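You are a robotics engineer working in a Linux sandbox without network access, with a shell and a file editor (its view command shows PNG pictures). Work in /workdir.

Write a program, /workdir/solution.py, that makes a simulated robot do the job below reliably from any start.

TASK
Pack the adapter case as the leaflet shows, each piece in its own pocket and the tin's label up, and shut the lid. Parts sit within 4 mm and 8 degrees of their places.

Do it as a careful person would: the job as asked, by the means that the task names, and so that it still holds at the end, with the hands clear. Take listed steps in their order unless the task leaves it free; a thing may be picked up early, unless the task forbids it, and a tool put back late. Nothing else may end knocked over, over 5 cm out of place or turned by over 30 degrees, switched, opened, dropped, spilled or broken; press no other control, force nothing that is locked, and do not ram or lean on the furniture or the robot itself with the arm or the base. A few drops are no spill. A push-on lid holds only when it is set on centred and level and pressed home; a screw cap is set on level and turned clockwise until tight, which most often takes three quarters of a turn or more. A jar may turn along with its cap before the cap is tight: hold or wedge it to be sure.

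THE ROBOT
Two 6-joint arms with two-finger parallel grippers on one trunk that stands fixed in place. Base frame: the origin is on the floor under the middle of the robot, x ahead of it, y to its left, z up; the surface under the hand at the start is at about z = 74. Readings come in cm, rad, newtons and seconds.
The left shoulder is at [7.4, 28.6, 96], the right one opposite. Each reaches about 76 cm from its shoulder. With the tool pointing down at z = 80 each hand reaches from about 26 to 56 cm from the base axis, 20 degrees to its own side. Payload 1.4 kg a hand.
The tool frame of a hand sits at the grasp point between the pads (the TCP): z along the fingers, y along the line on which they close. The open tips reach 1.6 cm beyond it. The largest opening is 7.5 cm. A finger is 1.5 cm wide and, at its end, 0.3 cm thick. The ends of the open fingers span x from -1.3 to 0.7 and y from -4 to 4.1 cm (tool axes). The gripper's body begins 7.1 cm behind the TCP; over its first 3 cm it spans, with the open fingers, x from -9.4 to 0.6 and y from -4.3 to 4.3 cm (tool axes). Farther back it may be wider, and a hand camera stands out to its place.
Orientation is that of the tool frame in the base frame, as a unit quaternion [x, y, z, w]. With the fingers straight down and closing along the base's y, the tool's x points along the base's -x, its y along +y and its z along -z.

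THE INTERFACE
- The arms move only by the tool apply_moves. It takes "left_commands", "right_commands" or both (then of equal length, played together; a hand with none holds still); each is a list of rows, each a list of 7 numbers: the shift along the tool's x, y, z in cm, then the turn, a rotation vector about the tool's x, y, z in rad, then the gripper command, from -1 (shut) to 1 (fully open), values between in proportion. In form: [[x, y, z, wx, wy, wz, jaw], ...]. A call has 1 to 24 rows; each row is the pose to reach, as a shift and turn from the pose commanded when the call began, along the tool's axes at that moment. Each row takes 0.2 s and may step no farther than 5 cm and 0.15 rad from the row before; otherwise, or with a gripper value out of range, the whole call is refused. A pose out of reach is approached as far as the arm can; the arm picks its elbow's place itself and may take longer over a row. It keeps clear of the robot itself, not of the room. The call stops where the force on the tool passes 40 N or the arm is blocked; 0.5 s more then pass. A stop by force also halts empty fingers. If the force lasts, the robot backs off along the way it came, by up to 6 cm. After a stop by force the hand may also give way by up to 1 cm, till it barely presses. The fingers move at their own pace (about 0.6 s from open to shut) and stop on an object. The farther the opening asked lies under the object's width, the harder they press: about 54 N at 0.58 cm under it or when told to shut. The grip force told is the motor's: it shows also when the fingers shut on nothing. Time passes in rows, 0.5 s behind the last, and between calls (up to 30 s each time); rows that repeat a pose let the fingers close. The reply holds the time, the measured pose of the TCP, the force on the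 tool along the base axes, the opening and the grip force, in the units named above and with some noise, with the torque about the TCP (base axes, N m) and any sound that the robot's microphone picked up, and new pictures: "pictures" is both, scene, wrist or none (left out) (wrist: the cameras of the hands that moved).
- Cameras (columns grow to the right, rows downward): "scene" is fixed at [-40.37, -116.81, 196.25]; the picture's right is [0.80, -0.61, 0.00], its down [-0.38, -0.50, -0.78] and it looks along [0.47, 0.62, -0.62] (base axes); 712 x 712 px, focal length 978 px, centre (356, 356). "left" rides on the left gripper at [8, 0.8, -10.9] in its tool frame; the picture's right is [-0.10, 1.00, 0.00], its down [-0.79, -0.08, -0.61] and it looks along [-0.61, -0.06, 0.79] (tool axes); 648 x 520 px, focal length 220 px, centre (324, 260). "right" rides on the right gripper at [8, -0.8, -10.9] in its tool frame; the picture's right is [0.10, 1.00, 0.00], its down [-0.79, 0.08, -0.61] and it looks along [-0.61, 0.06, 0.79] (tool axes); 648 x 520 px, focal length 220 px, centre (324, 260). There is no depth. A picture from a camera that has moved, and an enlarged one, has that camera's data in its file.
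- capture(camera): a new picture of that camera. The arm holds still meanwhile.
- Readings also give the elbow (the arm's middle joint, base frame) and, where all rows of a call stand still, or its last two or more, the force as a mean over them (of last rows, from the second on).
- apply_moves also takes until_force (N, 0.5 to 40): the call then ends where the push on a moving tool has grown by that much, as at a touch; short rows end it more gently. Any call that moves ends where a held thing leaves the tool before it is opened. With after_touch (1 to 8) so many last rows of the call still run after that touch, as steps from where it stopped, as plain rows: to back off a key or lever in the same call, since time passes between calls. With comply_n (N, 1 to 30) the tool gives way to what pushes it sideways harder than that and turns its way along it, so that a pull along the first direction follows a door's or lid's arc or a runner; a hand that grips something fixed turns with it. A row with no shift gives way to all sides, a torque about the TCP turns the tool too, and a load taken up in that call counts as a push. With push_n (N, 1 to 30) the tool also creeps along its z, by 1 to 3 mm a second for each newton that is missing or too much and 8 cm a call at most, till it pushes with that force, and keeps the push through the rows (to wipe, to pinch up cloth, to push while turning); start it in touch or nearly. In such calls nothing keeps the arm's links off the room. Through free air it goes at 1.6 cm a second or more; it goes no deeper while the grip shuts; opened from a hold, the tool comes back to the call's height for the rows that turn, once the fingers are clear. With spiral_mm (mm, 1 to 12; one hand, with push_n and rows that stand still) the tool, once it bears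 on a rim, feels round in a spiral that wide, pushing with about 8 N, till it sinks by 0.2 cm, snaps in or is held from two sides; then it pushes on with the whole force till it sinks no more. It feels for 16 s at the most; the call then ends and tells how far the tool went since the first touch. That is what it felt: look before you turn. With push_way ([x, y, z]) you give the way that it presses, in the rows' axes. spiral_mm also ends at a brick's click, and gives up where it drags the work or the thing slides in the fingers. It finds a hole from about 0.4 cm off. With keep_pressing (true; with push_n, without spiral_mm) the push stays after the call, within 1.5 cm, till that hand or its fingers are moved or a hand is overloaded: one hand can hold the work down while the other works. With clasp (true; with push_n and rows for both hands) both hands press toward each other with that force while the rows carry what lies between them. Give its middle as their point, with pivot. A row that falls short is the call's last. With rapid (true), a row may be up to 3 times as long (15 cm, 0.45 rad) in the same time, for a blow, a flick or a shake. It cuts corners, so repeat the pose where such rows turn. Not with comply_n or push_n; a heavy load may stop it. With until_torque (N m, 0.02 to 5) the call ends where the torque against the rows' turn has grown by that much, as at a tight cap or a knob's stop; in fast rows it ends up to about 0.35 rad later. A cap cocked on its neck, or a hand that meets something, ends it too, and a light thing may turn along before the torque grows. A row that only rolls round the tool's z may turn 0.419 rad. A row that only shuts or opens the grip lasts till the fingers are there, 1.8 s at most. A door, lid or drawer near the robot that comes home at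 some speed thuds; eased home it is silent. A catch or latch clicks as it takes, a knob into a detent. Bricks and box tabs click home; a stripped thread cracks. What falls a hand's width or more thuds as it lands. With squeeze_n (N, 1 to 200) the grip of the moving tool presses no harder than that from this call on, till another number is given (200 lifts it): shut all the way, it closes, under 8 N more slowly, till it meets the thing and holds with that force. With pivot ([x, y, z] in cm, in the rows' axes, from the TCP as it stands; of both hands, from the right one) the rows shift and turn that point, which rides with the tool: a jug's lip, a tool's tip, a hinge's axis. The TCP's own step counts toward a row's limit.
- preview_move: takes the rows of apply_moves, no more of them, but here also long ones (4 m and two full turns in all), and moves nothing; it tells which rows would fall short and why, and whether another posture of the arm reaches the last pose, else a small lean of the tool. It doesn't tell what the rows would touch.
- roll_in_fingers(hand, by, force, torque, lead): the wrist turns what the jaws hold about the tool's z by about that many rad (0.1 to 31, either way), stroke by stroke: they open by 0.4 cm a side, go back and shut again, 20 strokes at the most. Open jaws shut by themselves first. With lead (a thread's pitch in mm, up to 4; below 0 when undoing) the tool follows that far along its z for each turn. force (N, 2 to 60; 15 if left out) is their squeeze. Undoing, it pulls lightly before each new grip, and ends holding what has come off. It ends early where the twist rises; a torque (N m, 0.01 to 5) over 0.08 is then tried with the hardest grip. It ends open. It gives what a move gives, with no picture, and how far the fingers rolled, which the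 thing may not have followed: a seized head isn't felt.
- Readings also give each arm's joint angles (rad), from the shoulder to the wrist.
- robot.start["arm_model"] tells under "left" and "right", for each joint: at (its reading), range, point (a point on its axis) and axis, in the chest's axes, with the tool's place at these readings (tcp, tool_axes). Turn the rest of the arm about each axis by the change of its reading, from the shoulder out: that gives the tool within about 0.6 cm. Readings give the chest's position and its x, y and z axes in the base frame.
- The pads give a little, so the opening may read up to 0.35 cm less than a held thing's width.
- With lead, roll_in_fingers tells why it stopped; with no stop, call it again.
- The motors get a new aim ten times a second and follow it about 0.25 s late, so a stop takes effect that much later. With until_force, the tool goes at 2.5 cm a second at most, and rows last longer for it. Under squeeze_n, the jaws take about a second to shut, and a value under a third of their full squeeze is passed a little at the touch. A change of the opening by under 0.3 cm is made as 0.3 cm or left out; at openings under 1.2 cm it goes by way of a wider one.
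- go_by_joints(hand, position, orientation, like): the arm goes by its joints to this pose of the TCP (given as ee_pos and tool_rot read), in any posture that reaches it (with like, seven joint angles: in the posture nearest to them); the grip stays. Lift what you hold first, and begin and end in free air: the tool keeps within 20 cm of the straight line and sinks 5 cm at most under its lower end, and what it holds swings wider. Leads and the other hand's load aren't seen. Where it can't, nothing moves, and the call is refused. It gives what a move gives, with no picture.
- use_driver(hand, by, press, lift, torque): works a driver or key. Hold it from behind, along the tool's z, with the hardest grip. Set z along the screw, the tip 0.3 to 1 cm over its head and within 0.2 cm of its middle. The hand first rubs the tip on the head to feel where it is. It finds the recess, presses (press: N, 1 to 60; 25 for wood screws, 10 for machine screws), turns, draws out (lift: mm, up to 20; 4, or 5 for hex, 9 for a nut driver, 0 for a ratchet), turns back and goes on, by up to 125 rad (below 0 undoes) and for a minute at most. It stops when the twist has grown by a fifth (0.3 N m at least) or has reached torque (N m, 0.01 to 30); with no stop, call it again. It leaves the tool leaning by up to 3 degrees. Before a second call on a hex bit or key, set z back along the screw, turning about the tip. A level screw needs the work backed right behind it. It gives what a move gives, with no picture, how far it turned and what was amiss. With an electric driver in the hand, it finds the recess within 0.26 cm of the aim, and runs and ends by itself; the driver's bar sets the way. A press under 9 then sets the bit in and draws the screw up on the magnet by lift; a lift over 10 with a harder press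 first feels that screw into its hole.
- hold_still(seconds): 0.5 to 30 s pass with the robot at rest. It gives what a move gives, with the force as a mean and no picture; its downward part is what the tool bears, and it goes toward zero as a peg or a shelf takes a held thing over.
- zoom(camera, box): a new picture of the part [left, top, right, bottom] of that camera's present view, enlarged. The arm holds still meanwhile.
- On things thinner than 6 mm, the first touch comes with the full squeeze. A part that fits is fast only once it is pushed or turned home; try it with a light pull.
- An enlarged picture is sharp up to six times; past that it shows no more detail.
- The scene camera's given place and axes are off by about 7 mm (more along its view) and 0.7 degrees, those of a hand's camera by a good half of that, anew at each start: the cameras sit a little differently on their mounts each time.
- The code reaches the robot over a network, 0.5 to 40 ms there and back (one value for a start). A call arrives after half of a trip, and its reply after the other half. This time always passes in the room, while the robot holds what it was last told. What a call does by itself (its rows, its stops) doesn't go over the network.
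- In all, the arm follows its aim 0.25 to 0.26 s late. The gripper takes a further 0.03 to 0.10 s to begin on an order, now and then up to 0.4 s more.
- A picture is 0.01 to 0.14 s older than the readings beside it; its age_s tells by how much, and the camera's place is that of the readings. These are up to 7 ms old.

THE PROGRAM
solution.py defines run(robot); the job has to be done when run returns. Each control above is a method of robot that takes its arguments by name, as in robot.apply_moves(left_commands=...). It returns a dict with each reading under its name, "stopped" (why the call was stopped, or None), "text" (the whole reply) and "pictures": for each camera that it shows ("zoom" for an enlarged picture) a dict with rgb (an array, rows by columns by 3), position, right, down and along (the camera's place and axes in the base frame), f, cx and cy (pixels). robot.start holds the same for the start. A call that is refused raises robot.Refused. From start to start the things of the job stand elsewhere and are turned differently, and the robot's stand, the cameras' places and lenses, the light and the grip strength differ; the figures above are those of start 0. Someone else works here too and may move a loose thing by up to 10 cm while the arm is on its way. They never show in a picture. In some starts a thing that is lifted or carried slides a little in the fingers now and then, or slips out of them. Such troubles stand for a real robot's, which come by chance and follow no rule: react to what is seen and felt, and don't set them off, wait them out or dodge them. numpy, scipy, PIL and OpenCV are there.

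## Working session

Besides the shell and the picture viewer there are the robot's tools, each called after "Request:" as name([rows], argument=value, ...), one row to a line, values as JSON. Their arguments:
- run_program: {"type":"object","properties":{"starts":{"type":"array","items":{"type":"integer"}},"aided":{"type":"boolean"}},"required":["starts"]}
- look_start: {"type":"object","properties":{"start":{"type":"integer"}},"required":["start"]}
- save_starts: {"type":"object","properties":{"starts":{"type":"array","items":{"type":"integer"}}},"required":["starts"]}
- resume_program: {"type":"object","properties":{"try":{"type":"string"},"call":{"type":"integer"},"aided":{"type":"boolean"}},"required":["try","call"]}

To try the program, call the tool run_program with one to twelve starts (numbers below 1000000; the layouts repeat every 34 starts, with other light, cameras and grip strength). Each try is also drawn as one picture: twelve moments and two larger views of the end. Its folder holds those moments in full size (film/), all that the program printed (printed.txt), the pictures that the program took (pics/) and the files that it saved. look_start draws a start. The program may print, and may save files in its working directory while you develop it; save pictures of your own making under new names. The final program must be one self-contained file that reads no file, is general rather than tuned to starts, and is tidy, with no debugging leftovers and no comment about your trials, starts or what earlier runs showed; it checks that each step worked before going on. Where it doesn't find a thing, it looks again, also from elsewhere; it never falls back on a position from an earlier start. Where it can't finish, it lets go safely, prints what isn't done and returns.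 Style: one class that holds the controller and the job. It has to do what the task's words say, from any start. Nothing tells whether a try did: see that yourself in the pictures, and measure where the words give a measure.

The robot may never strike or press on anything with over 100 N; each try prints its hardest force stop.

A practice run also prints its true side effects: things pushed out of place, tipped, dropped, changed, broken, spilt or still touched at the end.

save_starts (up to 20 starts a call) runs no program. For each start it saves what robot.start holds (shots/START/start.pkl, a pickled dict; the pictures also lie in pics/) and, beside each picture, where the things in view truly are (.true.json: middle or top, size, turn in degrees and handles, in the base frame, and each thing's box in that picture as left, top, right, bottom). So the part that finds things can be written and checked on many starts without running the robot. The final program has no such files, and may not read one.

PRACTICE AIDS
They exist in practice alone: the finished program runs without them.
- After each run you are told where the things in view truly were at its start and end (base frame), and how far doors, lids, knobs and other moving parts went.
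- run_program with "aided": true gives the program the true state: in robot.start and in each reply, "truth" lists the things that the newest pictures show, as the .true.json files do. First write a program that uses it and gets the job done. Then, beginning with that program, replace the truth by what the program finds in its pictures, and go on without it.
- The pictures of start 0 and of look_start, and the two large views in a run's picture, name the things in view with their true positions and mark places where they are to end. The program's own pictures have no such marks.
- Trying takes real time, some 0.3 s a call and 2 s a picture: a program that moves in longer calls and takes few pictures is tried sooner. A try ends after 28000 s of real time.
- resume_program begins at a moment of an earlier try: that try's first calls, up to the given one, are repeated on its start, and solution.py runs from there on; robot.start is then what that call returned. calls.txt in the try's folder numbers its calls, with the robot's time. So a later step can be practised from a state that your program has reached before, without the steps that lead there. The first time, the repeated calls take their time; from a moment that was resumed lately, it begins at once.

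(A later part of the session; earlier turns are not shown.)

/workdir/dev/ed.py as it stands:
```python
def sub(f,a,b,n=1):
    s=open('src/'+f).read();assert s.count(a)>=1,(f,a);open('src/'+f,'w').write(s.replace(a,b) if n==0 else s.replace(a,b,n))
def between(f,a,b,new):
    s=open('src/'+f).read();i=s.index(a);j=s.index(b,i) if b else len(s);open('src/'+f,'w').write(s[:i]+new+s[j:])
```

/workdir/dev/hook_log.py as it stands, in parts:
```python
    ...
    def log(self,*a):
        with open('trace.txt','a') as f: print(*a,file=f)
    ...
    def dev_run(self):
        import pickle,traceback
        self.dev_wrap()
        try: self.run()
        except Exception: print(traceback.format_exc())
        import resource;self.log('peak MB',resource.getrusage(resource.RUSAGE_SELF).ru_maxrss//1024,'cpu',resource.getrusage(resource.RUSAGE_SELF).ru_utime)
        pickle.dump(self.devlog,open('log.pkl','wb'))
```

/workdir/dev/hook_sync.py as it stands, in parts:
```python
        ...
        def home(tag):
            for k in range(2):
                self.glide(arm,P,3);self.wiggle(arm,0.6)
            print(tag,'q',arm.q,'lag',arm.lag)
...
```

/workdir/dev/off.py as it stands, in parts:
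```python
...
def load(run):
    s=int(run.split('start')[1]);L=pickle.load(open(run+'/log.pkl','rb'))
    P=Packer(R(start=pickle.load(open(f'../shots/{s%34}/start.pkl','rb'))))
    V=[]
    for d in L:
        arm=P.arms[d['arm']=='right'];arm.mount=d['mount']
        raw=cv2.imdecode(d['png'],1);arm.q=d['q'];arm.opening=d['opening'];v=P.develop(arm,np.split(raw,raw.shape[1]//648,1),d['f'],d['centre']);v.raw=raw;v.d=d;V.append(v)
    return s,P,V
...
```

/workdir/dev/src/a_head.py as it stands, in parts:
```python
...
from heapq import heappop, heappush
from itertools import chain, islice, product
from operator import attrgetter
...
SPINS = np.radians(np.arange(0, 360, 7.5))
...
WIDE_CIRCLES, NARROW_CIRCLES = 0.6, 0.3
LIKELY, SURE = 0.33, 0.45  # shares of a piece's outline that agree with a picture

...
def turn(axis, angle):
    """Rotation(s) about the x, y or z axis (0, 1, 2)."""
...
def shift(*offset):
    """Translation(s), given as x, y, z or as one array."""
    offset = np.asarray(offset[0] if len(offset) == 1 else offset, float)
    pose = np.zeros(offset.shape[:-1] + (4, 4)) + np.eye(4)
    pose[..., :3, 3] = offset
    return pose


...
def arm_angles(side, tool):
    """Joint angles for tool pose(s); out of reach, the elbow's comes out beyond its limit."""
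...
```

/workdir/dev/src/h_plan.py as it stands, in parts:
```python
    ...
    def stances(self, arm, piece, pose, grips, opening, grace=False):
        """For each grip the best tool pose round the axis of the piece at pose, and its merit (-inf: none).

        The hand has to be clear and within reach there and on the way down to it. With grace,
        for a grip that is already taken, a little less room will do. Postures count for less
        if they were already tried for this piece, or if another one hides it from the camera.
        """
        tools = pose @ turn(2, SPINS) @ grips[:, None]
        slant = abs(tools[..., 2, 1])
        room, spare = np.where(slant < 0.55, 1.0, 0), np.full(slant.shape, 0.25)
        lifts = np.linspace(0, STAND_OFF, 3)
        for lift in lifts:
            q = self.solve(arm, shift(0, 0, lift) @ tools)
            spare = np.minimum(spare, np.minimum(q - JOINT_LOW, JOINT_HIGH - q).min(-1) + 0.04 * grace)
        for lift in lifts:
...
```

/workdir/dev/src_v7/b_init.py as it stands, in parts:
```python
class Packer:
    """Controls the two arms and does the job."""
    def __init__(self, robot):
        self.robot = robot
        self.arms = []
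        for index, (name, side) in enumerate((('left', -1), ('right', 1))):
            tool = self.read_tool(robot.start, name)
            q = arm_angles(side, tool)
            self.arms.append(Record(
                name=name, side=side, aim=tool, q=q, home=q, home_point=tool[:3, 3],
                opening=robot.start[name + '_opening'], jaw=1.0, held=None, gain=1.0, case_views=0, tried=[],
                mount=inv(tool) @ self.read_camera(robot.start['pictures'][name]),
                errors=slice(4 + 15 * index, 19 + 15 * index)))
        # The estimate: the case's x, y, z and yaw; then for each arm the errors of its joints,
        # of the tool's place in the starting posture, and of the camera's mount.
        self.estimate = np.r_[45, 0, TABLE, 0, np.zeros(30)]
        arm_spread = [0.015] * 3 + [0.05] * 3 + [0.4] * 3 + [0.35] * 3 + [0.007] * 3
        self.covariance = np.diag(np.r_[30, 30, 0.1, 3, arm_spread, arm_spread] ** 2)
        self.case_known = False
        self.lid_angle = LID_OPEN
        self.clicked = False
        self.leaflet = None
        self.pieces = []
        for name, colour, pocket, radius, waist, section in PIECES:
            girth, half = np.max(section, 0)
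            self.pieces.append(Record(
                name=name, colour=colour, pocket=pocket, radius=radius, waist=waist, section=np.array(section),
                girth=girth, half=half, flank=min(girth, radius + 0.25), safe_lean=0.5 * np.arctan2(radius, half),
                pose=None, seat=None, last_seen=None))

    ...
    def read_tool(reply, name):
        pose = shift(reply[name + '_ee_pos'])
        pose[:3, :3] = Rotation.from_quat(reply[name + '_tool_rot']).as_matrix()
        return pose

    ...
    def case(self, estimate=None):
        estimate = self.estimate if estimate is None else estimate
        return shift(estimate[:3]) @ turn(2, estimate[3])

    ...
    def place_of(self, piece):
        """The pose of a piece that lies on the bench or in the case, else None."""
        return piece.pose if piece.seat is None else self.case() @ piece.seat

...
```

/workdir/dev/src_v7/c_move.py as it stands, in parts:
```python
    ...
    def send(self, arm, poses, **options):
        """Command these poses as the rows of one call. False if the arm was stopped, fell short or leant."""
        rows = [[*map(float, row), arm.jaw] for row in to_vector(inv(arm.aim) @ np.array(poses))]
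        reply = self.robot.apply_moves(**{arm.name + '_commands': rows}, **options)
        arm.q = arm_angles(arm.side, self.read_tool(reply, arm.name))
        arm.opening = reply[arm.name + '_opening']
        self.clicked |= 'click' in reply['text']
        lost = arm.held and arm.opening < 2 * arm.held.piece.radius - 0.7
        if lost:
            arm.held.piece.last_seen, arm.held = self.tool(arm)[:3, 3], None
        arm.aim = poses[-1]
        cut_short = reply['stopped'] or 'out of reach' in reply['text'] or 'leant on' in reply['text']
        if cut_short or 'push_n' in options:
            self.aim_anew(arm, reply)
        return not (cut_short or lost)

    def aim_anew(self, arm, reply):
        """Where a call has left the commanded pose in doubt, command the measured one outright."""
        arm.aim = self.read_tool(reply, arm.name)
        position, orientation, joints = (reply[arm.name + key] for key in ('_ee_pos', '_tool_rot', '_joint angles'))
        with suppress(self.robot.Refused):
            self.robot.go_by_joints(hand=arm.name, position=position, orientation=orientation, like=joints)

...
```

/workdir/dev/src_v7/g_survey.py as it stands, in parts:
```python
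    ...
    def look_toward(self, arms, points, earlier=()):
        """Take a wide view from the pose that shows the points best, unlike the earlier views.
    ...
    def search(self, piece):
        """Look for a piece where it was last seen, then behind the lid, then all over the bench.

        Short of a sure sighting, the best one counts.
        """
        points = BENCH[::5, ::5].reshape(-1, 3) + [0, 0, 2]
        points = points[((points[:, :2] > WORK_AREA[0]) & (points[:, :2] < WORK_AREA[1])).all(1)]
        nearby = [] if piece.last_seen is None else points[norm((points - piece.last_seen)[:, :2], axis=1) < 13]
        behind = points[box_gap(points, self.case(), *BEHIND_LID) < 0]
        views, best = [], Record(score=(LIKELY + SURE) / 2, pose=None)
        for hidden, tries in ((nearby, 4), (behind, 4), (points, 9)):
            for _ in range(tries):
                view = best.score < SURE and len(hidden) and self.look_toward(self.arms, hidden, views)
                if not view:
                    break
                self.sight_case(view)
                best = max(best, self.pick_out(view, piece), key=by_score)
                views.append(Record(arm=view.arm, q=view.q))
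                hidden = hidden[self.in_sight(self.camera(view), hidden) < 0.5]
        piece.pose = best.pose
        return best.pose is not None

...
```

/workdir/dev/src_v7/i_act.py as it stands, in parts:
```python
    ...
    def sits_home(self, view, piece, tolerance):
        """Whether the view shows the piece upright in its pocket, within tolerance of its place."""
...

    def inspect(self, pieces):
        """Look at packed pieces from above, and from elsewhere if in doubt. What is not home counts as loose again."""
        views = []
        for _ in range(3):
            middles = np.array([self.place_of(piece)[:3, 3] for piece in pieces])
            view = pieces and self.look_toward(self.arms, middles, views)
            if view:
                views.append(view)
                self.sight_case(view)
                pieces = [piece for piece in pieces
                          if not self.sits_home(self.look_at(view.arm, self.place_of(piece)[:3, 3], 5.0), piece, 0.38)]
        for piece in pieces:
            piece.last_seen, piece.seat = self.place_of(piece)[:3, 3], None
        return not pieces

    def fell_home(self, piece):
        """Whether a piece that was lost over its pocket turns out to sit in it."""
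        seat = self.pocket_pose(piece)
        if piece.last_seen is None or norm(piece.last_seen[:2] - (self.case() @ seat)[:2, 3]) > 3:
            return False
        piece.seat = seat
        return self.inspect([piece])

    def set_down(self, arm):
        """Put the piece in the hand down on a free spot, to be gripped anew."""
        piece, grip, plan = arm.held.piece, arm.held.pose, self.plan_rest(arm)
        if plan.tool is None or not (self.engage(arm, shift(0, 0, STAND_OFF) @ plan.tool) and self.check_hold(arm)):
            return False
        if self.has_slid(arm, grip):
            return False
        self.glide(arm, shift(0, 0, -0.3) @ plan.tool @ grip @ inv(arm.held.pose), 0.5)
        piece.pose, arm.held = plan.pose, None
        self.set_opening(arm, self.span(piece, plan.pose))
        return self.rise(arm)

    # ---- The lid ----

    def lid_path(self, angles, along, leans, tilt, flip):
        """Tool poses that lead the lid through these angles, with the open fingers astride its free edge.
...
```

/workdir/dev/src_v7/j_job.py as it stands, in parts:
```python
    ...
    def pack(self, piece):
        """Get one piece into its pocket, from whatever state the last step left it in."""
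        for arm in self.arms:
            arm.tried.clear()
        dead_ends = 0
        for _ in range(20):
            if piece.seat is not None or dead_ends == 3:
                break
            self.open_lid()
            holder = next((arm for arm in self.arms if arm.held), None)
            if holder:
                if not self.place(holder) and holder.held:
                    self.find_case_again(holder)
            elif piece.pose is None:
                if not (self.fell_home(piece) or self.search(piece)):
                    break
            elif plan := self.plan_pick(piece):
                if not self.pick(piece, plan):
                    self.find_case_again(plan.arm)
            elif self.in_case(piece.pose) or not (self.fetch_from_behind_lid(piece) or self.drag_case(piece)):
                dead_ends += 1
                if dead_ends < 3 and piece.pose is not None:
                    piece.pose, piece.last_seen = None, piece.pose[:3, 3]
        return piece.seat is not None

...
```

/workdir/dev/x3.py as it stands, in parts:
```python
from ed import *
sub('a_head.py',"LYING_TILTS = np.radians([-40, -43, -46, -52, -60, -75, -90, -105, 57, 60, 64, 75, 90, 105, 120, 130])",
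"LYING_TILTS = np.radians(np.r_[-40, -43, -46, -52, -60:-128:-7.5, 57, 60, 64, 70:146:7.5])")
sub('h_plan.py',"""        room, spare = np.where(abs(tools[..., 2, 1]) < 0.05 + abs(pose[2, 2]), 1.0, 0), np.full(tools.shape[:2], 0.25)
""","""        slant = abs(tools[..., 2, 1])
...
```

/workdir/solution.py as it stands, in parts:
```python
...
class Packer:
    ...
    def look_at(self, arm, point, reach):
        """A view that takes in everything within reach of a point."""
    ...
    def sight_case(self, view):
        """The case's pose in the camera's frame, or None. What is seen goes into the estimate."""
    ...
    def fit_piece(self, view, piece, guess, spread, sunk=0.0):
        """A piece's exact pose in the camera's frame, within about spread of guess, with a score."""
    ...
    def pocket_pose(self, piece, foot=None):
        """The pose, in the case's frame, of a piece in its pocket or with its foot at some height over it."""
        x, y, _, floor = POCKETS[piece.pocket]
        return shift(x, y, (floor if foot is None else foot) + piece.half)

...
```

View /workdir/dev/m0.png

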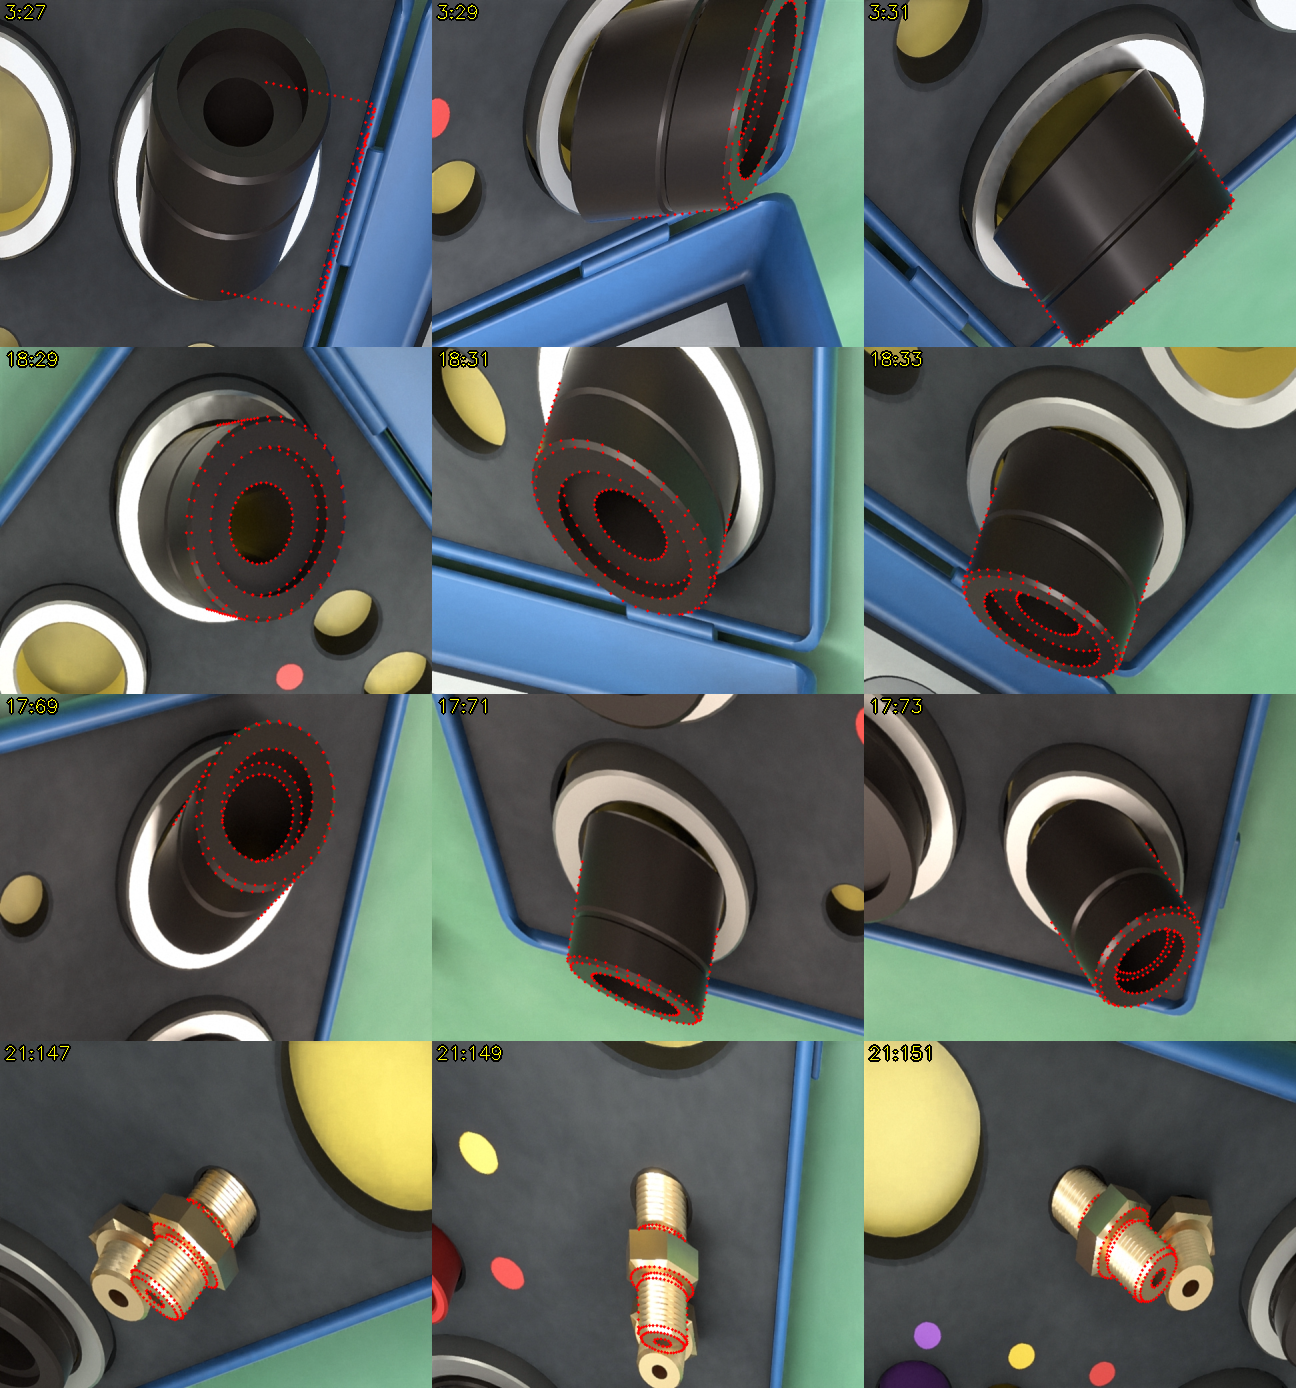

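```bash
cd /workdir/dev; cat > x5.py <<'E'
from ed import *
sub('a_head.py',"import chain, islice, product","import chain, combinations, islice, product")
sub('a_head.py',"LIKELY, SURE =","PATIENCE = 1800.0  # seconds after which no new try at a piece is begun\nLIKELY, SURE =")
between('i_act.py',"    def inspect(self, pieces):","    def fell_home",'''    def inspect(self, pieces):
        """Look at packed pieces from above, and from elsewhere if in doubt. What is not home counts as loose again."""
        views, doubts = [], [Record(piece=piece, views=[]) for piece in pieces]
        for _ in range(3):
            middles = np.array([self.place_of(doubt.piece)[:3, 3] for doubt in doubts])
            view = doubts and self.look_toward(self.arms, middles, views)
            if view:
                views.append(view)
                self.sight_case(view)
                doubts = [doubt for doubt in doubts if not self.settle(view.arm, doubt)]
        for doubt in doubts:
            piece = doubt.piece
            piece.last_seen, piece.seat = self.place_of(piece)[:3, 3], None
            piece.pose = self.find_lodged(piece, doubt.views)
        return not doubts

    def settle(self, arm, doubt):
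        """Whether a close look shows that a piece in doubt is home. If not, the view is kept with the doubt."""
        view = self.look_at(arm, self.place_of(doubt.piece)[:3, 3], 5.0)
        if self.sits_home(view, doubt.piece, 0.38):
            return True
        doubt.views.append(view)
        return False

    def find_lodged(self, piece, views):
        """The pose of a piece that is stuck aslant in the mouth of its pocket, if two views agree on it; else None."""
        mouth = self.case() @ self.pocket_pose(piece, self.mouth(piece) - 0.4 * piece.half)
        guesses = [mouth @ turn(2, heading) @ shift(0.2 * piece.radius, 0, 0) @ turn(1, lean)
                   for heading, lean in product(SPINS[::6], (0.3, 0.75))]
        poses = []
        for view in views:
            camera = self.camera(view)
            best = max((self.fit_piece(view, piece, inv(camera) @ guess, (0.25, 0.25, 0.25, 0.15, 0.15, 1e-4),
                                       0.5 * piece.half) for guess in guesses), key=by_score)
            poses += [camera @ best.pose] * int(best.score > (LIKELY + SURE) / 2)
        return next((one for one, other in combinations(poses, 2) if norm((one - other)[:3, 2:] * [5, 1]) < 1), None)

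''')
sub('j_job.py',"if piece.seat is not None or dead_ends == 3:","if piece.seat is not None or dead_ends == 3 or self.time > PATIENCE:")
sub('j_job.py',"if not (self.fell_home(piece) or self.search(piece)):","if not (self.find_at_pocket(piece) or self.search(piece)):")
sub('i_act.py','''    def fell_home(self, piece):
        """Whether a piece that was lost over its pocket turns out to sit in it."""''','''    def find_at_pocket(self, piece):
        """Whether a piece that was lost over its pocket turns out to sit in it or to be stuck in its mouth."""''')
sub('i_act.py','''        piece.seat = seat
        return self.inspect([piece])''','''        piece.seat = seat
        return self.inspect([piece]) or piece.pose is not None''')
sub('b_init.py',"        self.clicked = False\n","        self.clicked = False\n        self.time = robot.start['time_s']\n")
sub('c_move.py',"        arm.opening = reply[arm.name + '_opening']\n","        arm.opening, self.time = reply[arm.name + '_opening'], reply['time_s']\n")
sub('g_survey.py',"view = best.score < SURE and len(hidden) and self.look_toward(self.arms, hidden, views)",
 "worthwhile = best.score < SURE and len(hidden) and self.time < PATIENCE\n                view = worthwhile and self.look_toward(self.arms, hidden, views)")
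sub('a_head.py',"# seconds after which no new try at a piece is begun","# seconds after which missing pieces are given up")
E
python x5.py; awk 'length>120' src/*.py
cat > hook_res.py <<'E'

    def do_job(self):
        import pickle
        run,k,i=self.robot.start['resume']
        d=pickle.load(open(f'/workdir/runs/{run}/log.pkl','rb'))[k]
        self.estimate,self.covariance,self.leaflet,self.case_known=d['est'],d['cov'],d['leaflet'],True
        for p,o in zip(self.pieces,d['pieces']): p.pose,p.seat=o.pose,o.seat
        p=self.pieces[i];p.last_seen,p.seat,p.pose=(self.case()@self.pocket_pose(p))[:3,3],None,None
        now=self.robot.hold_still(seconds=0.5)
        for a in self.arms:
            a.case_views=3;a.opening=now[a.name+'_opening'];a.jaw=float(np.clip(a.opening/3.75-1,-1,1));a.q=arm_angles(a.side,self.read_tool(now,a.name));self.aim_anew(a,now)
        global PATIENCE
        PATIENCE=now['time_s']+170
        self.log('PACK',self.pack(p));self.park=lambda a:True
        return True


def run(robot):
    import pickle
    class X:
        Refused=robot.Refused
        def __getattr__(s,n): return getattr(robot,n)
    x=X();t=robot.start['time_s']
    r=min([(152,'038_start18',28,2),(145,'038_start3',26,2),(376,'038_start17',68,3),(825,'038_start21',146,9)],key=lambda e:abs(e[0]-t))[1:]
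    x.start=pickle.load(open('/workdir/shots/%s/start.pkl'%r[0].split('start')[1],'rb'));x.start['resume']=r
    Packer(x).dev_run()
E
cat src/[a-y]_*.py hook_log.py hook_res.py > ../solution.py; python -c "
import sys;sys.path.insert(0,'..');import solution"
for r in 18 3 17; do echo $r; grep -n -B1 -A1 hold_still ../runs/038_start$r/calls.txt | head -12 | tr '\n' ';'; echo; done; ls -l --time-style=full-iso ../runs/038_*/trace.txt | cut -c30-
```

```text
18
74-74 127.7 s apply_moves;75:75 128.8 s hold_still;76-76 131.8 s apply_moves;--;92-92 153.2 s apply_moves;93:93 154.4 s hold_still;94-94 156.9 s apply_moves;--;432-432 901.3 s apply_moves;433:433 902.4 s hold_still;434-434 904.1 s apply_moves;--;
3
94-94 162.9 s apply_moves;95:95 164.0 s hold_still;96-96 166.6 s apply_moves;--;279-279 621.8 s apply_moves;280:280 622.9 s hold_still;281-281 625.0 s apply_moves;--;320-320 692.5 s apply_moves;321:321 693.6 s hold_still;322-322 695.4 s apply_moves;--;
17
63-63 103.5 s apply_moves;64:64 104.6 s hold_still;65-65 107.3 s apply_moves;--;162-162 287.7 s apply_moves;163:163 288.9 s hold_still;164-164 291.2 s apply_moves;--;210-210 380.3 s apply_moves;211:211 381.4 s hold_still;212-212 383.6 s apply_moves;--;
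31 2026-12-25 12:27:05.625010778 +0000 ../runs/038_start13/trace.txt
74 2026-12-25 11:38:56.077140544 +0000 ../runs/038_start17/trace.txt
77 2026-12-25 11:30:31.649163198 +0000 ../runs/038_start18/trace.txt
77 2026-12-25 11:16:06.701202041 +0000 ../runs/038_start21/trace.txt
20 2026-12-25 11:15:04.881204818 +0000 ../runs/038_start22/trace.txt
98 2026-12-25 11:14:46.661205636 +0000 ../runs/038_start3/trace.txt
```

```bash
cd /workdir/dev; sed -i "s/(152,'038_start18'/(156.9,'038_start18'/; s/(145,'038_start3'/(166.6,'038_start3'/; s/(376,'038_start17'/(383.6,'038_start17'/" hook_res.py; cat src/[a-y]_*.py hook_log.py hook_res.py > ../solution.py
```

```text
(no output)
```

Request:
resume_program(try="038_start3", call=96, aided=true)

```text
start 3: the program ran to its end; ended at 227 s after 35 calls; force stops 0; side effects: none; picture: runs/039_start3/film.png
truly, at the start (base frame, cm): adapter case middle [38.9, 10.5, 75.3], turned -101.0 degrees; large pilot ring middle [43.7, 45.3, 75.1], turned 156.0 degrees; large drive hub middle [41.8, 32.3, 76.1], turned 60.0 degrees; small pilot ring middle [59.2, 29.7, 75.1], turned -110.0 degrees; small drive hub middle [28.1, 26.6, 75.9], turned -83.0 degrees; red injector sleeve middle [22.2, 8.4, 75.6], turned 88.0 degrees; yellow injector sleeve middle [40.7, -9.2, 75.6], turned -65.0 degrees; purple injector sleeve middle [49.1, -22.8, 75.6], turned -177.0 degrees; blue injector sleeve middle [25.1, -15.8, 75.6], turned -30.0 degrees; brass adapter middle [41.1, -27.9, 76.1], turned -154.0 degrees; brass adapter middle [39.7, -18.1, 76.1], turned -85.0 degrees; seal tin middle [26.0, -7.3, 75.3], turned 63.0 degrees; adapter case lid middle [50.9, 8.2, 83.3], turned to 105.0 degrees (shut 0.0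, open 105.0); leaflet middle [72.3, -11.9, 87.3], turned -77.0 degrees
truly, at the end (base frame, cm): adapter case middle [38.9, 10.5, 75.3], turned -101.0 degrees; large pilot ring middle [43.1, 16.7, 76.1], turned 8.0 degrees; large drive hub middle [43.0, 16.7, 77.1], turned -139.0 degrees; small pilot ring middle [36.5, 17.9, 76.1], turned -129.0 degrees; small drive hub middle [28.1, 26.6, 75.9], turned -83.0 degrees; red injector sleeve middle [22.2, 8.4, 75.6], turned 88.0 degrees; yellow injector sleeve middle [40.7, -9.2, 75.6], turned -65.0 degrees; purple injector sleeve middle [49.1, -22.8, 75.6], turned -177.0 degrees; blue injector sleeve middle [25.1, -15.8, 75.6], turned -30.0 degrees; brass adapter middle [41.1, -27.9, 76.1], turned -154.0 degrees; brass adapter middle [39.7, -18.1, 76.1], turned -85.0 degrees; seal tin middle [26.0, -7.3, 75.3], turned 63.0 degrees; adapter case lid middle [50.9, 8.2, 83.3], turned to 105.0 degrees (shut 0.0, open 105.0); o-ring carton middle [36.5, -54.5, 74.8], turned -96.0 degrees; nozzle carton middle [45.5, -54.5, 74.9], turned -82.0 degrees; brown mailer left inner wall middle [33.0, -66.9, 74.1], turned to -0.0 degrees (shut 90.0, open 0.0)
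truly, parts that move: adapter case lid turns from 0 (shut) to 105 (open) degrees: 105 at the start, 105 to 105 on the way, 105 at the end; brown mailer left inner wall turns from 90 (shut) to 0 (open) degrees: -0 at the start, -0 to -0 on the way, -0 at the end
```

```bash
cd /workdir/runs; d=$(ls -d 039*); grep -v "sight_case\|seat \|held \[" $d/trace.txt | sed 's/^ *//; s/array//g; s/  */ /g' | awk '/fit_piece/{printf "%s ",$(NF-1);next}{print}' | cut -c1-330 | head -70
```

```text
view 0 wide None left 170.7
view 1 inspect None left 170.7
0.15 0.17 0.15 sits_home ['large hub'] False 1.0s
view 2 wide None left 176.9
view 3 inspect None left 176.9
0.12 0.13 0.12 sits_home ['large hub'] False 0.8s
view 4 wide None left 182.9
view 5 inspect None left 182.9
0.18 0.22 0.18 sits_home ['large hub'] False 0.8s
0.22 0.17 0.21 0.22 0.19 0.22 0.30 0.60 0.27 0.61 0.17 0.21 0.18 0.31 0.19 0.20 0.26 0.23 0.14 0.52 0.15 0.51 0.23 0.64 0.23 0.66 0.23 0.23 0.22 0.21 0.24 0.29 0.21 0.23 0.21 0.21 0.17 0.20 0.20 0.22 0.25 0.63 0.22 0.23 0.19 0.29 0.21 0.15 inspect [] False 35.1s
plan_pick ['large hub'] ('left', 'tilt 25', ([43.3, 18.5, 79.9])) 0.2s
view 6 pick large hub left 197.6
0.59 0.23 view 7 pick large hub left 200.9
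0.62 0.22 grasp ['left', 'large hub'] True 2.5s
view 8 check_hold large hub left 204.2
0.52 pick ['large hub'] True 28.0s
view 9 place large hub left 211.4
0.71 servo [-1.1 -0.14] foot 4.85 lean 2.3 sc 0.71
view 10 place large hub left 218.1
0.69 servo [-0.09 0.01] foot 3.66 lean 0.6 sc 0.69
view 11 place large hub left 224.0
0.68 servo [0.05 0.03] foot 1.40 lean 0.3 sc 0.68
view 12 release large hub left 226.8
0.71 0.70 0.71 release ['left'] True 4.9s
place ['left'] True 39.2s
PACK True
let_go [] None 0.0s
peak MB 264 cpu 18.970227
```

```bash
cd /workdir/dev; python - <<'E'
from ed import *
sub('h_plan.py',"""        for a grip that is already taken, a little less room will do. Postures count for less
        if they were already tried for this piece, or if another one hides it from the camera.
""","""        for a grip that is already taken, a little less room will do. Postures count for less if the
        fingers close at a slant, if they were already tried, or if another piece hides this one.
""")
E
awk 'length>120' src/*.py; ./build.sh; python -m pyflakes ../solution.py 2>&1 | head; grep -n "dev_\|truth\|pickle\|open(" ../solution.py; tail -22 ../solution.py; cp ../solution.py final_v1.py; rm -rf src_v8; cp -r src src_v8; free -m | head -2
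```

```text
1769 ../solution.py
python3.13: No module named pyflakes
                ring = self.ring_round(piece)
                if (ring is None or ring.seat is not None) and not self.pack(piece):
                    self.let_go()
            if not self.unpacked() and self.inspect([piece for piece in self.pieces if piece.colour != 'white']):
                return self.shut_lid()
        return False

    def run(self):
        try:
            done = self.do_job()
        except (self.robot.Refused, np.linalg.LinAlgError) as error:
            print('Stopped by an error:', error)
            done = False
        self.let_go()
        for arm in self.arms:
            self.park(arm)
        if not done:
            print('Not done:', ', '.join([f'{piece.name} not packed' for piece in self.unpacked()] + ['lid not shut']))


def run(robot):
    Packer(robot).run()
               total        used        free      shared  buff/cache   available
Mem:            3984         421        3337          13         481        3563
```

Request:
run_program(starts=[300,301,302,303,304,305,306,307])

```text
start 300: the program ran to its end; ended at 911 s after 496 calls; force stops 0; side effects: none; picture: runs/040_start300/film.png
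truly, at the start (base frame, cm): adapter case middle [51.9, -8.4, 75.3], turned 151.0 degrees; large pilot ring middle [58.9, 14.0, 75.1], turned 116.0 degrees; large drive hub middle [71.7, 11.7, 76.1], turned 88.0 degrees; small pilot ring middle [39.9, 27.8, 75.1], turned -121.0 degrees; small drive hub middle [49.5, 16.9, 75.9], turned 54.0 degrees; red injector sleeve middle [34.1, -25.7, 75.6], turned 69.0 degrees; yellow injector sleeve middle [32.7, -32.4, 75.6], turned -25.0 degrees; purple injector sleeve middle [62.1, -30.8, 75.6], turned -102.0 degrees; blue injector sleeve middle [59.0, -25.6, 75.6], turned -121.0 degrees; brass adapter middle [46.4, -37.6, 76.1], turned -54.0 degrees; brass adapter middle [45.9, -23.8, 76.1], turned -156.0 degrees; seal tin middle [39.5, 16.1, 75.3], turned 104.0 degrees; adapter case lid middle [46.0, -19.0, 83.3], turned to 105.0 degrees (shut 0.0, open 105.0); yellow square plug middle [34.0, 62.3, 74.8], turned 180.0 degrees; blue square plug middle [39.0, 62.3, 74.8], turned 180.0 degrees; red square plug middle [44.0, 62.3, 74.8], turned 180.0 degrees
truly, at the end (base frame, cm): adapter case middle [51.9, -8.3, 75.3], turned 151.0 degrees; large pilot ring middle [56.3, -14.2, 76.1], turned 138.0 degrees; small pilot ring middle [59.6, -8.3, 76.1], turned -164.0 degrees; small drive hub middle [59.5, -8.4, 76.9], turned 17.0 degrees; seal tin middle [47.1, -1.7, 76.3], turned 89.0 degrees; yellow square plug middle [34.0, 62.3, 74.8], turned 180.0 degrees; blue square plug middle [39.0, 62.3, 74.8], turned 180.0 degrees; red square plug middle [44.0, 62.3, 74.8], turned 180.0 degrees; green square plug middle [49.0, 62.3, 74.8], turned 180.0 degrees; nozzle carton middle [55.5, -64.5, 74.9], turned -82.0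 degrees
truly, parts that move: adapter case lid turns from 0 (shut) to 105 (open) degrees: 105 at the start, -0 to 105 on the way, -0 at the end; brown mailer left inner wall turns from 90 (shut) to 0 (open) degrees: -0 at the start, -0 to -0 on the way, -0 at the end

start 301: the program ran to its end; ended at 727 s after 399 calls; force stops 0; side effects: none; picture: runs/040_start301/film.png
truly, at the start (base frame, cm): adapter case middle [50.0, -0.4, 75.3], turned 97.0 degrees; large pilot ring middle [29.2, 26.3, 75.1], turned -101.0 degrees; large drive hub middle [41.7, 19.4, 76.1], turned 1.0 degrees; small pilot ring middle [61.5, 18.6, 75.1], turned 17.0 degrees; small drive hub middle [53.9, 22.7, 75.9], turned 158.0 degrees; red injector sleeve middle [49.1, -25.3, 75.6], turned 12.0 degrees; yellow injector sleeve middle [50.3, -35.0, 75.6], turned 1.0 degrees; purple injector sleeve middle [33.8, -32.1, 75.6], turned -141.0 degrees; blue injector sleeve middle [50.2, -19.0, 75.6], turned 114.0 degrees; brass adapter middle [40.3, -21.3, 76.1], turned -123.0 degrees; brass adapter middle [32.4, 1.1, 76.1], turned 8.0 degrees; seal tin middle [33.0, 15.4, 75.3], turned -55.0 degrees; adapter case lid middle [38.0, -1.9, 83.3], turned to 105.0 degrees (shut 0.0, open 105.0)
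truly, at the end (base frame, cm): adapter case middle [50.0, -0.4, 75.3], turned 97.0 degrees; large pilot ring middle [47.8, -7.5, 76.1], turned -57.0 degrees; large drive hub middle [47.8, -7.4, 77.1], turned -37.0 degrees; yellow injector sleeve middle [46.3, 1.1, 76.4], turned 79.0 degrees; purple injector sleeve middle [45.9, 4.4, 76.4], turned -36.0 degrees; brass adapter middle [53.8, -1.3, 76.9], turned -94.0 degrees; brass adapter middle [53.4, 1.8, 76.9], turned 31.0 degrees; seal tin middle [52.5, 7.4, 76.3], turned -18.0 degrees; yellow square plug middle [29.0, 62.3, 74.8], turned 180.0 degrees; blue square plug middle [34.0, 62.3, 74.8], turned 180.0 degrees; red square plug middle [39.0, 62.3, 74.8], turned 180.0 degrees; green square plug middle [44.0, 62.3, 74.8], turned 180.0 degrees; o-ring carton middle [41.5, -64.5, 74.8], turned -96.0 degrees; nozzle carton middle [50.5, -64.5, 74.9], turned -82.0 degrees; brown mailer left inner wall middle [38.0, -76.9, 74.1], turned to -0.0 degrees (shut 90.0, open 0.0)
truly, parts that move: adapter case lid turns from 0 (shut) to 105 (open) degrees: 105 at the start, -0 to 105 on the way, -0 at the end; brown mailer left inner wall turns from 90 (shut) to 0 (open) degrees: -0 at the start, -0 to -0 on the way, -0 at the end

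start 302: the program ran to its end; ended at 605 s after 337 calls; force stops 0; side effects: none; picture: runs/040_start302/film.png
truly, at the start (base frame, cm): adapter case middle [45.1, 13.9, 75.3], turned -71.0 degrees; large pilot ring middle [26.8, 24.3, 75.1], turned 106.0 degrees; large drive hub middle [37.0, 37.8, 76.1], turned 170.0 degrees; small drive hub middle [45.7, 39.0, 75.9], turned -87.0 degrees; red injector sleeve middle [23.6, 0.6, 75.6], turned 113.0 degrees; yellow injector sleeve middle [46.3, -6.3, 75.6], turned 35.0 degrees; purple injector sleeve middle [32.5, -21.0, 75.6], turned 149.0 degrees; blue injector sleeve middle [23.5, 16.3, 75.6], turned -176.0 degrees; brass adapter middle [31.2, -2.2, 76.1], turned 56.0 degrees; brass adapter middle [28.1, 12.3, 76.1], turned -83.0 degrees; seal tin middle [50.2, 50.6, 75.3], turned -63.0 degrees; adapter case lid middle [56.6, 17.9, 83.3], turned to 105.0 degrees (shut 0.0, open 105.0)
truly, at the end (base frame, cm): adapter case middle [45.1, 13.9, 75.3], turned -71.0 degrees; large pilot ring middle [45.8, 21.4, 76.1], turned 43.0 degrees; large drive hub middle [45.7, 21.4, 77.1], turned 84.0 degrees; small drive hub middle [39.3, 19.2, 76.9], turned -120.0 degrees; red injector sleeve middle [48.2, 16.2, 76.4], turned 94.0 degrees; yellow injector sleeve middle [49.2, 13.3, 76.4], turned 17.0 degrees; purple injector sleeve middle [50.2, 10.1, 76.4], turned 146.0 degrees; blue injector sleeve middle [51.4, 6.7, 76.4], turned -164.0 degrees; brass adapter middle [42.3, 11.1, 76.9], turned 44.0 degrees; brass adapter middle [41.2, 14.0, 76.9], turned -72.0 degrees; seal tin middle [44.3, 5.8, 76.3], turned -119.0 degrees; o-ring carton middle [36.5, -49.5, 74.8], turned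 -96.0 degrees; nozzle carton middle [45.5, -49.5, 74.9], turned -82.0 degrees; brown mailer left inner wall middle [33.0, -61.9, 74.1], turned to -0.0 degrees (shut 90.0, open 0.0); brown mailer left wall top middle [33.0, -65.0, 74.1], turned to -0.0 degrees (shut 90.0, open 0.0); brown mailer left outer wall middle [33.0, -68.3, 74.1], turned to -0.0 degrees (shut 90.0, open 0.0)
truly, parts that move: adapter case lid turns from 0 (shut) to 105 (open) degrees: 105 at the start, -0 to 105 on the way, -0 at the end; brown mailer left inner wall turns from 90 (shut) to 0 (open) degrees: -0 at the start, -0 to -0 on the way, -0 at the end; brown mailer left lid wing turns from 90 (shut) to 0 (open) degrees: 0 at the start, 0 to 0 on the way, 0 at the end; brown mailer left wall top turns from 90 (shut) to 0 (open) degrees: -0 at the start, -0 to -0 on the way, -0 at the end; brown mailer left outer wall turns from 90 (shut) to 0 (open) degrees: -0 at the start, -0 to -0 on the way, -0 at the end

start 303: the program ran to its end; ended at 740 s after 389 calls; force stops 0; side effects: none; picture: runs/040_start303/film.png
truly, at the start (base frame, cm): adapter case middle [37.6, 2.6, 75.3], turned -85.0 degrees; large pilot ring middle [47.1, 31.0, 75.1], turned 171.0 degrees; large drive hub middle [53.4, 15.4, 76.1], turned 138.0 degrees; small pilot ring middle [49.5, 39.8, 75.1], turned -126.0 degrees; small drive hub middle [24.7, 45.3, 75.9], turned 92.0 degrees; red injector sleeve middle [47.5, -24.7, 75.6], turned 88.0 degrees; yellow injector sleeve middle [21.8, -2.2, 75.6], turned -61.0 degrees; purple injector sleeve middle [20.2, -19.3, 75.6], turned 88.0 degrees; blue injector sleeve middle [24.9, -13.8, 75.6], turned 153.0 degrees; brass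 adapter middle [32.3, -27.9, 76.1], turned 4.0 degrees; brass adapter middle [30.8, -17.5, 76.1], turned 42.0 degrees; seal tin middle [31.1, 23.2, 75.3], turned -167.0 degrees; adapter case lid middle [49.7, 3.7, 83.3], turned to 105.0 degrees (shut 0.0, open 105.0); leaflet middle [69.5, -23.0, 87.3], turned -94.0 degrees
truly, at the end (base frame, cm): adapter case middle [37.7, 2.6, 75.3], turned -85.0 degrees; large pilot ring middle [40.0, 9.7, 76.1], turned 56.0 degrees; large drive hub middle [40.1, 9.7, 77.1], turned 0.0 degrees; small pilot ring middle [33.3, 9.1, 76.1], turned -165.0 degrees; small drive hub middle [33.3, 9.1, 76.9], turned -8.0 degrees; red injector sleeve middle [41.2, 4.1, 76.4], turned 173.0 degrees; yellow injector sleeve middle [41.4, 1.1, 76.4], turned -108.0 degrees; purple injector sleeve middle [41.8, -2.3, 76.4], turned 42.0 degrees; blue injector sleeve middle [42.0, -6.0, 76.4], turned 143.0 degrees; brass adapter middle [34.2, 0.5, 76.9], turned -52.0 degrees; brass adapter middle [34.0, 3.8, 76.9], turned 62.0 degrees; seal tin middle [34.9, -5.1, 76.3], turned 153.0 degrees; o-ring carton middle [31.5, -54.5, 74.8], turned -96.0 degrees; nozzle carton middle [40.5, -54.5, 74.9], turned -82.0 degrees; brown mailer left inner wall middle [28.0, -66.9, 74.1], turned to -0.0 degrees (shut 90.0, open 0.0); brown mailer left wall top middle [28.0, -70.0, 74.1], turned to -0.0 degrees (shut 90.0, open 0.0)
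truly, parts that move: adapter case lid turns from 0 (shut) to 105 (open) degrees: 105 at the start, -0 to 105 on the way, -0 at the end; brown mailer left inner wall turns from 90 (shut) to 0 (open) degrees: -0 at the start, -0 to -0 on the way, -0 at the end; brown mailer left wall top turns from 90 (shut) to 0 (open) degrees: -0 at the start, -0 to -0 on the way, -0 at the end

start 304: the program ran to its end; ended at 712 s after 405 calls; force stops 0; side effects: none; picture: runs/040_start304/film.png
truly, at the start (base frame, cm): adapter case middle [48.0, 9.5, 75.3], turned -179.0 degrees; large pilot ring middle [57.1, 43.5, 75.1], turned -163.0 degrees; large drive hub middle [34.8, 29.7, 76.1], turned 80.0 degrees; small pilot ring middle [30.9, 44.5, 75.1], turned -26.0 degrees; small drive hub middle [41.1, 22.0, 75.9], turned -71.0 degrees; red injector sleeve middle [24.1, -14.1, 75.6], turned 159.0 degrees; yellow injector sleeve middle [39.6, -11.9, 75.6], turned -136.0 degrees; purple injector sleeve middle [53.2, -6.3, 75.6], turned -123.0 degrees; blue injector sleeve middle [41.6, -28.3, 75.6], turned -87.0 degrees; brass adapter middle [33.3, -13.2, 76.1], turned -51.0 degrees; brass adapter middle [29.1, -1.2, 76.1], turned -36.0 degrees; seal tin middle [46.6, 30.2, 75.3], turned -102.0 degrees; adapter case lid middle [48.2, -2.6, 83.3], turned to 105.0 degrees (shut 0.0, open 105.0)
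truly, at the end (base frame, cm): adapter case middle [48.0, 9.5, 75.3], turned -179.0 degrees; large pilot ring middle [54.8, 6.6, 76.1], turned 100.0 degrees; large drive hub middle [54.7, 6.7, 77.1], turned 70.0 degrees; small pilot ring middle [54.7, 13.4, 76.1], turned -127.0 degrees; small drive hub middle [54.6, 13.4, 76.9], turned -77.0 degrees; red injector sleeve middle [49.2, 5.9, 76.4], turned -133.0 degrees; yellow injector sleeve middle [46.2, 5.9, 76.4], turned -98.0 degrees; blue injector sleeve middle [39.1, 5.7, 76.4], turned 64.0 degrees; brass adapter middle [49.4, 13.2, 76.9], turned -12.0 degrees; brass adapter middle [46.1, 13.2, 76.9], turned 40.0 degrees; seal tin middle [40.4, 12.8, 76.3], turned -93.0 degrees; o-ring carton middle [36.5, -54.5, 74.8], turned -96.0 degrees; nozzle carton middle [45.5, -54.5, 74.9], turned -82.0 degrees; brown mailer left inner wall middle [33.0, -66.9, 74.1], turned to -0.0 degrees (shut 90.0, open 0.0); brown mailer left wall top middle [33.0, -70.0, 74.1], turned to -0.0 degrees (shut 90.0, open 0.0); brown mailer left outer wall middle [33.0, -73.3, 74.1], turned to -0.0 degrees (shut 90.0, open 0.0)
truly, parts that move: adapter case lid turns from 0 (shut) to 105 (open) degrees: 105 at the start, -0 to 105 on the way, -0 at the end; brown mailer left inner wall turns from 90 (shut) to 0 (open) degrees: -0 at the start, -0 to -0 on the way, -0 at the end; brown mailer left wall top turns from 90 (shut) to 0 (open) degrees: -0 at the start, -0 to -0 on the way, -0 at the end; brown mailer left outer wall turns from 90 (shut) to 0 (open) degrees: -0 at the start, -0 to -0 on the way, -0 at the end

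start 305: the program ran to its end; ended at 725 s after 400 calls; force stops 0; side effects: none; picture: runs/040_start305/film.png
truly, at the start (base frame, cm): adapter case middle [39.5, -3.4, 75.3], turned -173.0 degrees; large pilot ring middle [49.8, 41.5, 75.1], turned -82.0 degrees; large drive hub middle [46.5, 13.3, 76.1], turned 19.0 degrees; small pilot ring middle [24.5, 28.3, 75.1], turned 110.0 degrees; small drive hub middle [37.4, 12.7, 75.9], turned -8.0 degrees; red injector sleeve middle [23.0, -10.8, 75.6], turned -125.0 degrees; yellow injector sleeve middle [51.8, -15.6, 75.6], turned 77.0 degrees; purple injector sleeve middle [45.2, -27.0, 75.6], turned -105.0 degrees; blue injector sleeve middle [39.8, -30.4, 75.6], turned -20.0 degrees; brass adapter middle [63.0, -6.2, 76.1], turned 177.0 degrees; brass adapter middle [56.9, -3.3, 76.1], turned 41.0 degrees; seal tin middle [62.2, 5.8, 75.3], turned 137.0 degrees; adapter case lid middle [40.9, -15.4, 83.3], turned to 105.0 degrees (shut 0.0, open 105.0)
truly, at the end (base frame, cm): adapter case middle [39.5, -3.3, 75.3], turned -173.0 degrees; large pilot ring middle [46.6, -5.5, 76.1], turned -149.0 degrees; large drive hub middle [46.5, -5.5, 77.1], turned 29.0 degrees; small pilot ring middle [45.8, 1.2, 76.1], turned 131.0 degrees; small drive hub middle [45.8, 1.2, 76.9], turned -17.0 degrees; red injector sleeve middle [41.1, -6.7, 76.4], turned -36.0 degrees; seal tin middle [31.7, -0.7, 76.3], turned 138.0 degrees; o-ring carton middle [36.5, -59.5, 74.8], turned -96.0 degrees; blue square plug middle [29.0, 67.3, 74.8], turned 180.0 degrees; nozzle carton middle [45.5, -59.5, 74.9], turned -82.0 degrees; red square plug middle [34.0, 67.3, 74.8], turned 180.0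 degrees; green square plug middle [39.0, 67.3, 74.8], turned 180.0 degrees; brown mailer left inner wall middle [33.0, -71.9, 74.1], turned to -0.0 degrees (shut 90.0, open 0.0); brown mailer left wall top middle [33.0, -75.0, 74.1], turned to -0.0 degrees (shut 90.0, open 0.0); brown mailer left outer wall middle [33.0, -78.3, 74.1], turned to -0.0 degrees (shut 90.0, open 0.0); brown mailer left front ear middle [25.1, -79.3, 74.1], turned to -0.0 degrees (shut 90.0, open 0.0)
truly, parts that move: adapter case lid turns from 0 (shut) to 105 (open) degrees: 105 at the start, -0 to 105 on the way, -0 at the end; brown mailer left inner wall turns from 90 (shut) to 0 (open) degrees: -0 at the start, -0 to -0 on the way, -0 at the end; brown mailer left wall top turns from 90 (shut) to 0 (open) degrees: -0 at the start, -0 to -0 on the way, -0 at the end; brown mailer left outer wall turns from 90 (shut) to 0 (open) degrees: -0 at the start, -0 to -0 on the way, -0 at the end; brown mailer left front ear turns from 90 (shut) to 0 (open) degrees: -0 at the start, -0 to -0 on the way, -0 at the end

start 306: the program ran to its end; ended at 700 s after 374 calls; force stops 0; side effects: none; picture: runs/040_start306/film.png
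truly, at the start (base frame, cm): adapter case middle [37.0, -2.0, 75.3], turned 142.0 degrees; large pilot ring middle [52.3, 21.5, 75.1], turned 64.0 degrees; large drive hub middle [26.9, 28.1, 76.1], turned 88.0 degrees; small pilot ring middle [37.4, 23.9, 75.1], turned -125.0 degrees; small drive hub middle [35.1, 34.4, 75.9], turned -65.0 degrees; red injector sleeve middle [32.3, -28.9, 75.6], turned 153.0 degrees; yellow injector sleeve middle [40.5, -25.4, 75.6], turned 128.0 degrees; purple injector sleeve middle [53.1, -26.6, 75.6], turned -164.0 degrees; blue injector sleeve middle [57.0, -16.8, 75.6], turned -60.0 degrees; brass adapter middle [27.4, -23.5, 76.1], turned -61.0 degrees; brass adapter middle [32.9, -21.7, 76.1], turned -169.0 degrees; seal tin middle [27.4, 19.6, 75.3], turned 69.0 degrees; adapter case lid middle [29.5, -11.5, 83.3], turned to 105.0 degrees (shut 0.0, open 105.0)
truly, at the end (base frame, cm): adapter case middle [37.0, -2.0, 75.3], turned 142.0 degrees; large pilot ring middle [40.4, -8.5, 76.1], turned 38.0 degrees; large drive hub middle [40.4, -8.4, 77.1], turned 95.0 degrees; small pilot ring middle [44.7, -3.2, 76.1], turned -58.0 degrees; small drive hub middle [44.7, -3.2, 76.9], turned -119.0 degrees; purple injector sleeve middle [30.6, -1.5, 76.4], turned -112.0 degrees; blue injector sleeve middle [27.8, 0.8, 76.4], turned 59.0 degrees; seal tin middle [33.4, 5.3, 76.3], turned 60.0 degrees; o-ring carton middle [36.5, -59.5, 74.8], turned -96.0 degrees; blue square plug middle [29.0, 67.3, 74.8], turned 180.0 degrees; red square plug middle [34.0, 67.3, 74.8], turned 180.0 degrees; nozzle carton middle [45.5, -59.5, 74.9], turned -82.0 degrees; green square plug middle [39.0, 67.3, 74.8], turned 180.0 degrees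; brown mailer left inner wall middle [33.0, -71.9, 74.1], turned to -0.0 degrees (shut 90.0, open 0.0); brown mailer left wall top middle [33.0, -75.0, 74.1], turned to -0.0 degrees (shut 90.0, open 0.0); brown mailer left outer wall middle [33.0, -78.3, 74.1], turned to -0.0 degrees (shut 90.0, open 0.0)
truly, parts that move: adapter case lid turns from 0 (shut) to 105 (open) degrees: 105 at the start, -0 to 105 on the way, -0 at the end; brown mailer left inner wall turns from 90 (shut) to 0 (open) degrees: -0 at the start, -0 to -0 on the way, -0 at the end; brown mailer left wall top turns from 90 (shut) to 0 (open) degrees: -0 at the start, -0 to -0 on the way, -0 at the end; brown mailer left outer wall turns from 90 (shut) to 0 (open) degrees: -0 at the start, -0 to -0 on the way, -0 at the end

start 307: the program ran to its end; ended at 1838 s after 844 calls; force stops 0; side effects: none; picture: runs/040_start307/film.png
truly, at the start (base frame, cm): adapter case middle [48.5, 2.0, 75.3], turned -98.0 degrees; large pilot ring middle [71.1, 11.2, 75.1], turned 77.0 degrees; large drive hub middle [52.1, 22.4, 76.1], turned -100.0 degrees; small pilot ring middle [40.6, 21.6, 75.1], turned -97.0 degrees; small drive hub middle [29.5, 22.0, 75.9], turned -62.0 degrees; red injector sleeve middle [60.2, -21.1, 75.6], turned 17.0 degrees; yellow injector sleeve middle [31.5, -20.6, 75.6], turned 127.0 degrees; purple injector sleeve middle [36.3, 10.5, 75.6], turned -67.0 degrees; blue injector sleeve middle [32.3, -5.8, 75.6], turned 166.0 degrees; brass adapter middle [58.7, -29.0, 76.1], turned -158.0 degrees; brass adapter middle [36.4, -19.3, 76.1], turned 131.0 degrees; seal tin middle [29.9, 35.8, 75.3], turned 161.0 degrees; adapter case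 lid middle [60.5, 0.4, 83.3], turned to 105.0 degrees (shut 0.0, open 105.0)
truly, at the end (base frame, cm): adapter case middle [48.6, 2.0, 75.3], turned -98.0 degrees; large pilot ring middle [52.4, 8.4, 76.1], turned -81.0 degrees; large drive hub middle [52.3, 8.4, 77.1], turned -93.0 degrees; small pilot ring middle [45.7, 9.3, 76.1], turned -105.0 degrees; small drive hub middle [45.7, 9.3, 76.9], turned -73.0 degrees; red injector sleeve middle [52.3, 2.8, 76.4], turned 77.0 degrees; yellow injector sleeve middle [51.8, -0.4, 76.4], turned 180.0 degrees; purple injector sleeve middle [51.5, -3.7, 76.4], turned -45.0 degrees; blue injector sleeve middle [51.0, -7.3, 76.4], turned -157.0 degrees; brass adapter middle [45.2, 3.8, 76.9], turned -113.0 degrees; brass adapter middle [44.8, -4.8, 75.9], turned 146.0 degrees; seal tin middle [34.0, 0.2, 75.3], turned -45.0 degrees; o-ring carton middle [41.5, -59.5, 74.8], turned -96.0 degrees; yellow square plug middle [29.0, 67.3, 74.8], turned 180.0 degrees; blue square plug middle [34.0, 67.3, 74.8], turned 180.0 degrees; red square plug middle [39.0, 67.3, 74.8], turned 180.0 degrees
truly, parts that move: adapter case lid turns from 0 (shut) to 105 (open) degrees: 105 at the start, 75.9 to 105 on the way, 105 at the end; brown mailer left inner wall turns from 90 (shut) to 0 (open) degrees: -0 at the start, -0 to -0 on the way, -0 at the end
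Not done: second adapter not packed, tin not packed, lid not shut
```

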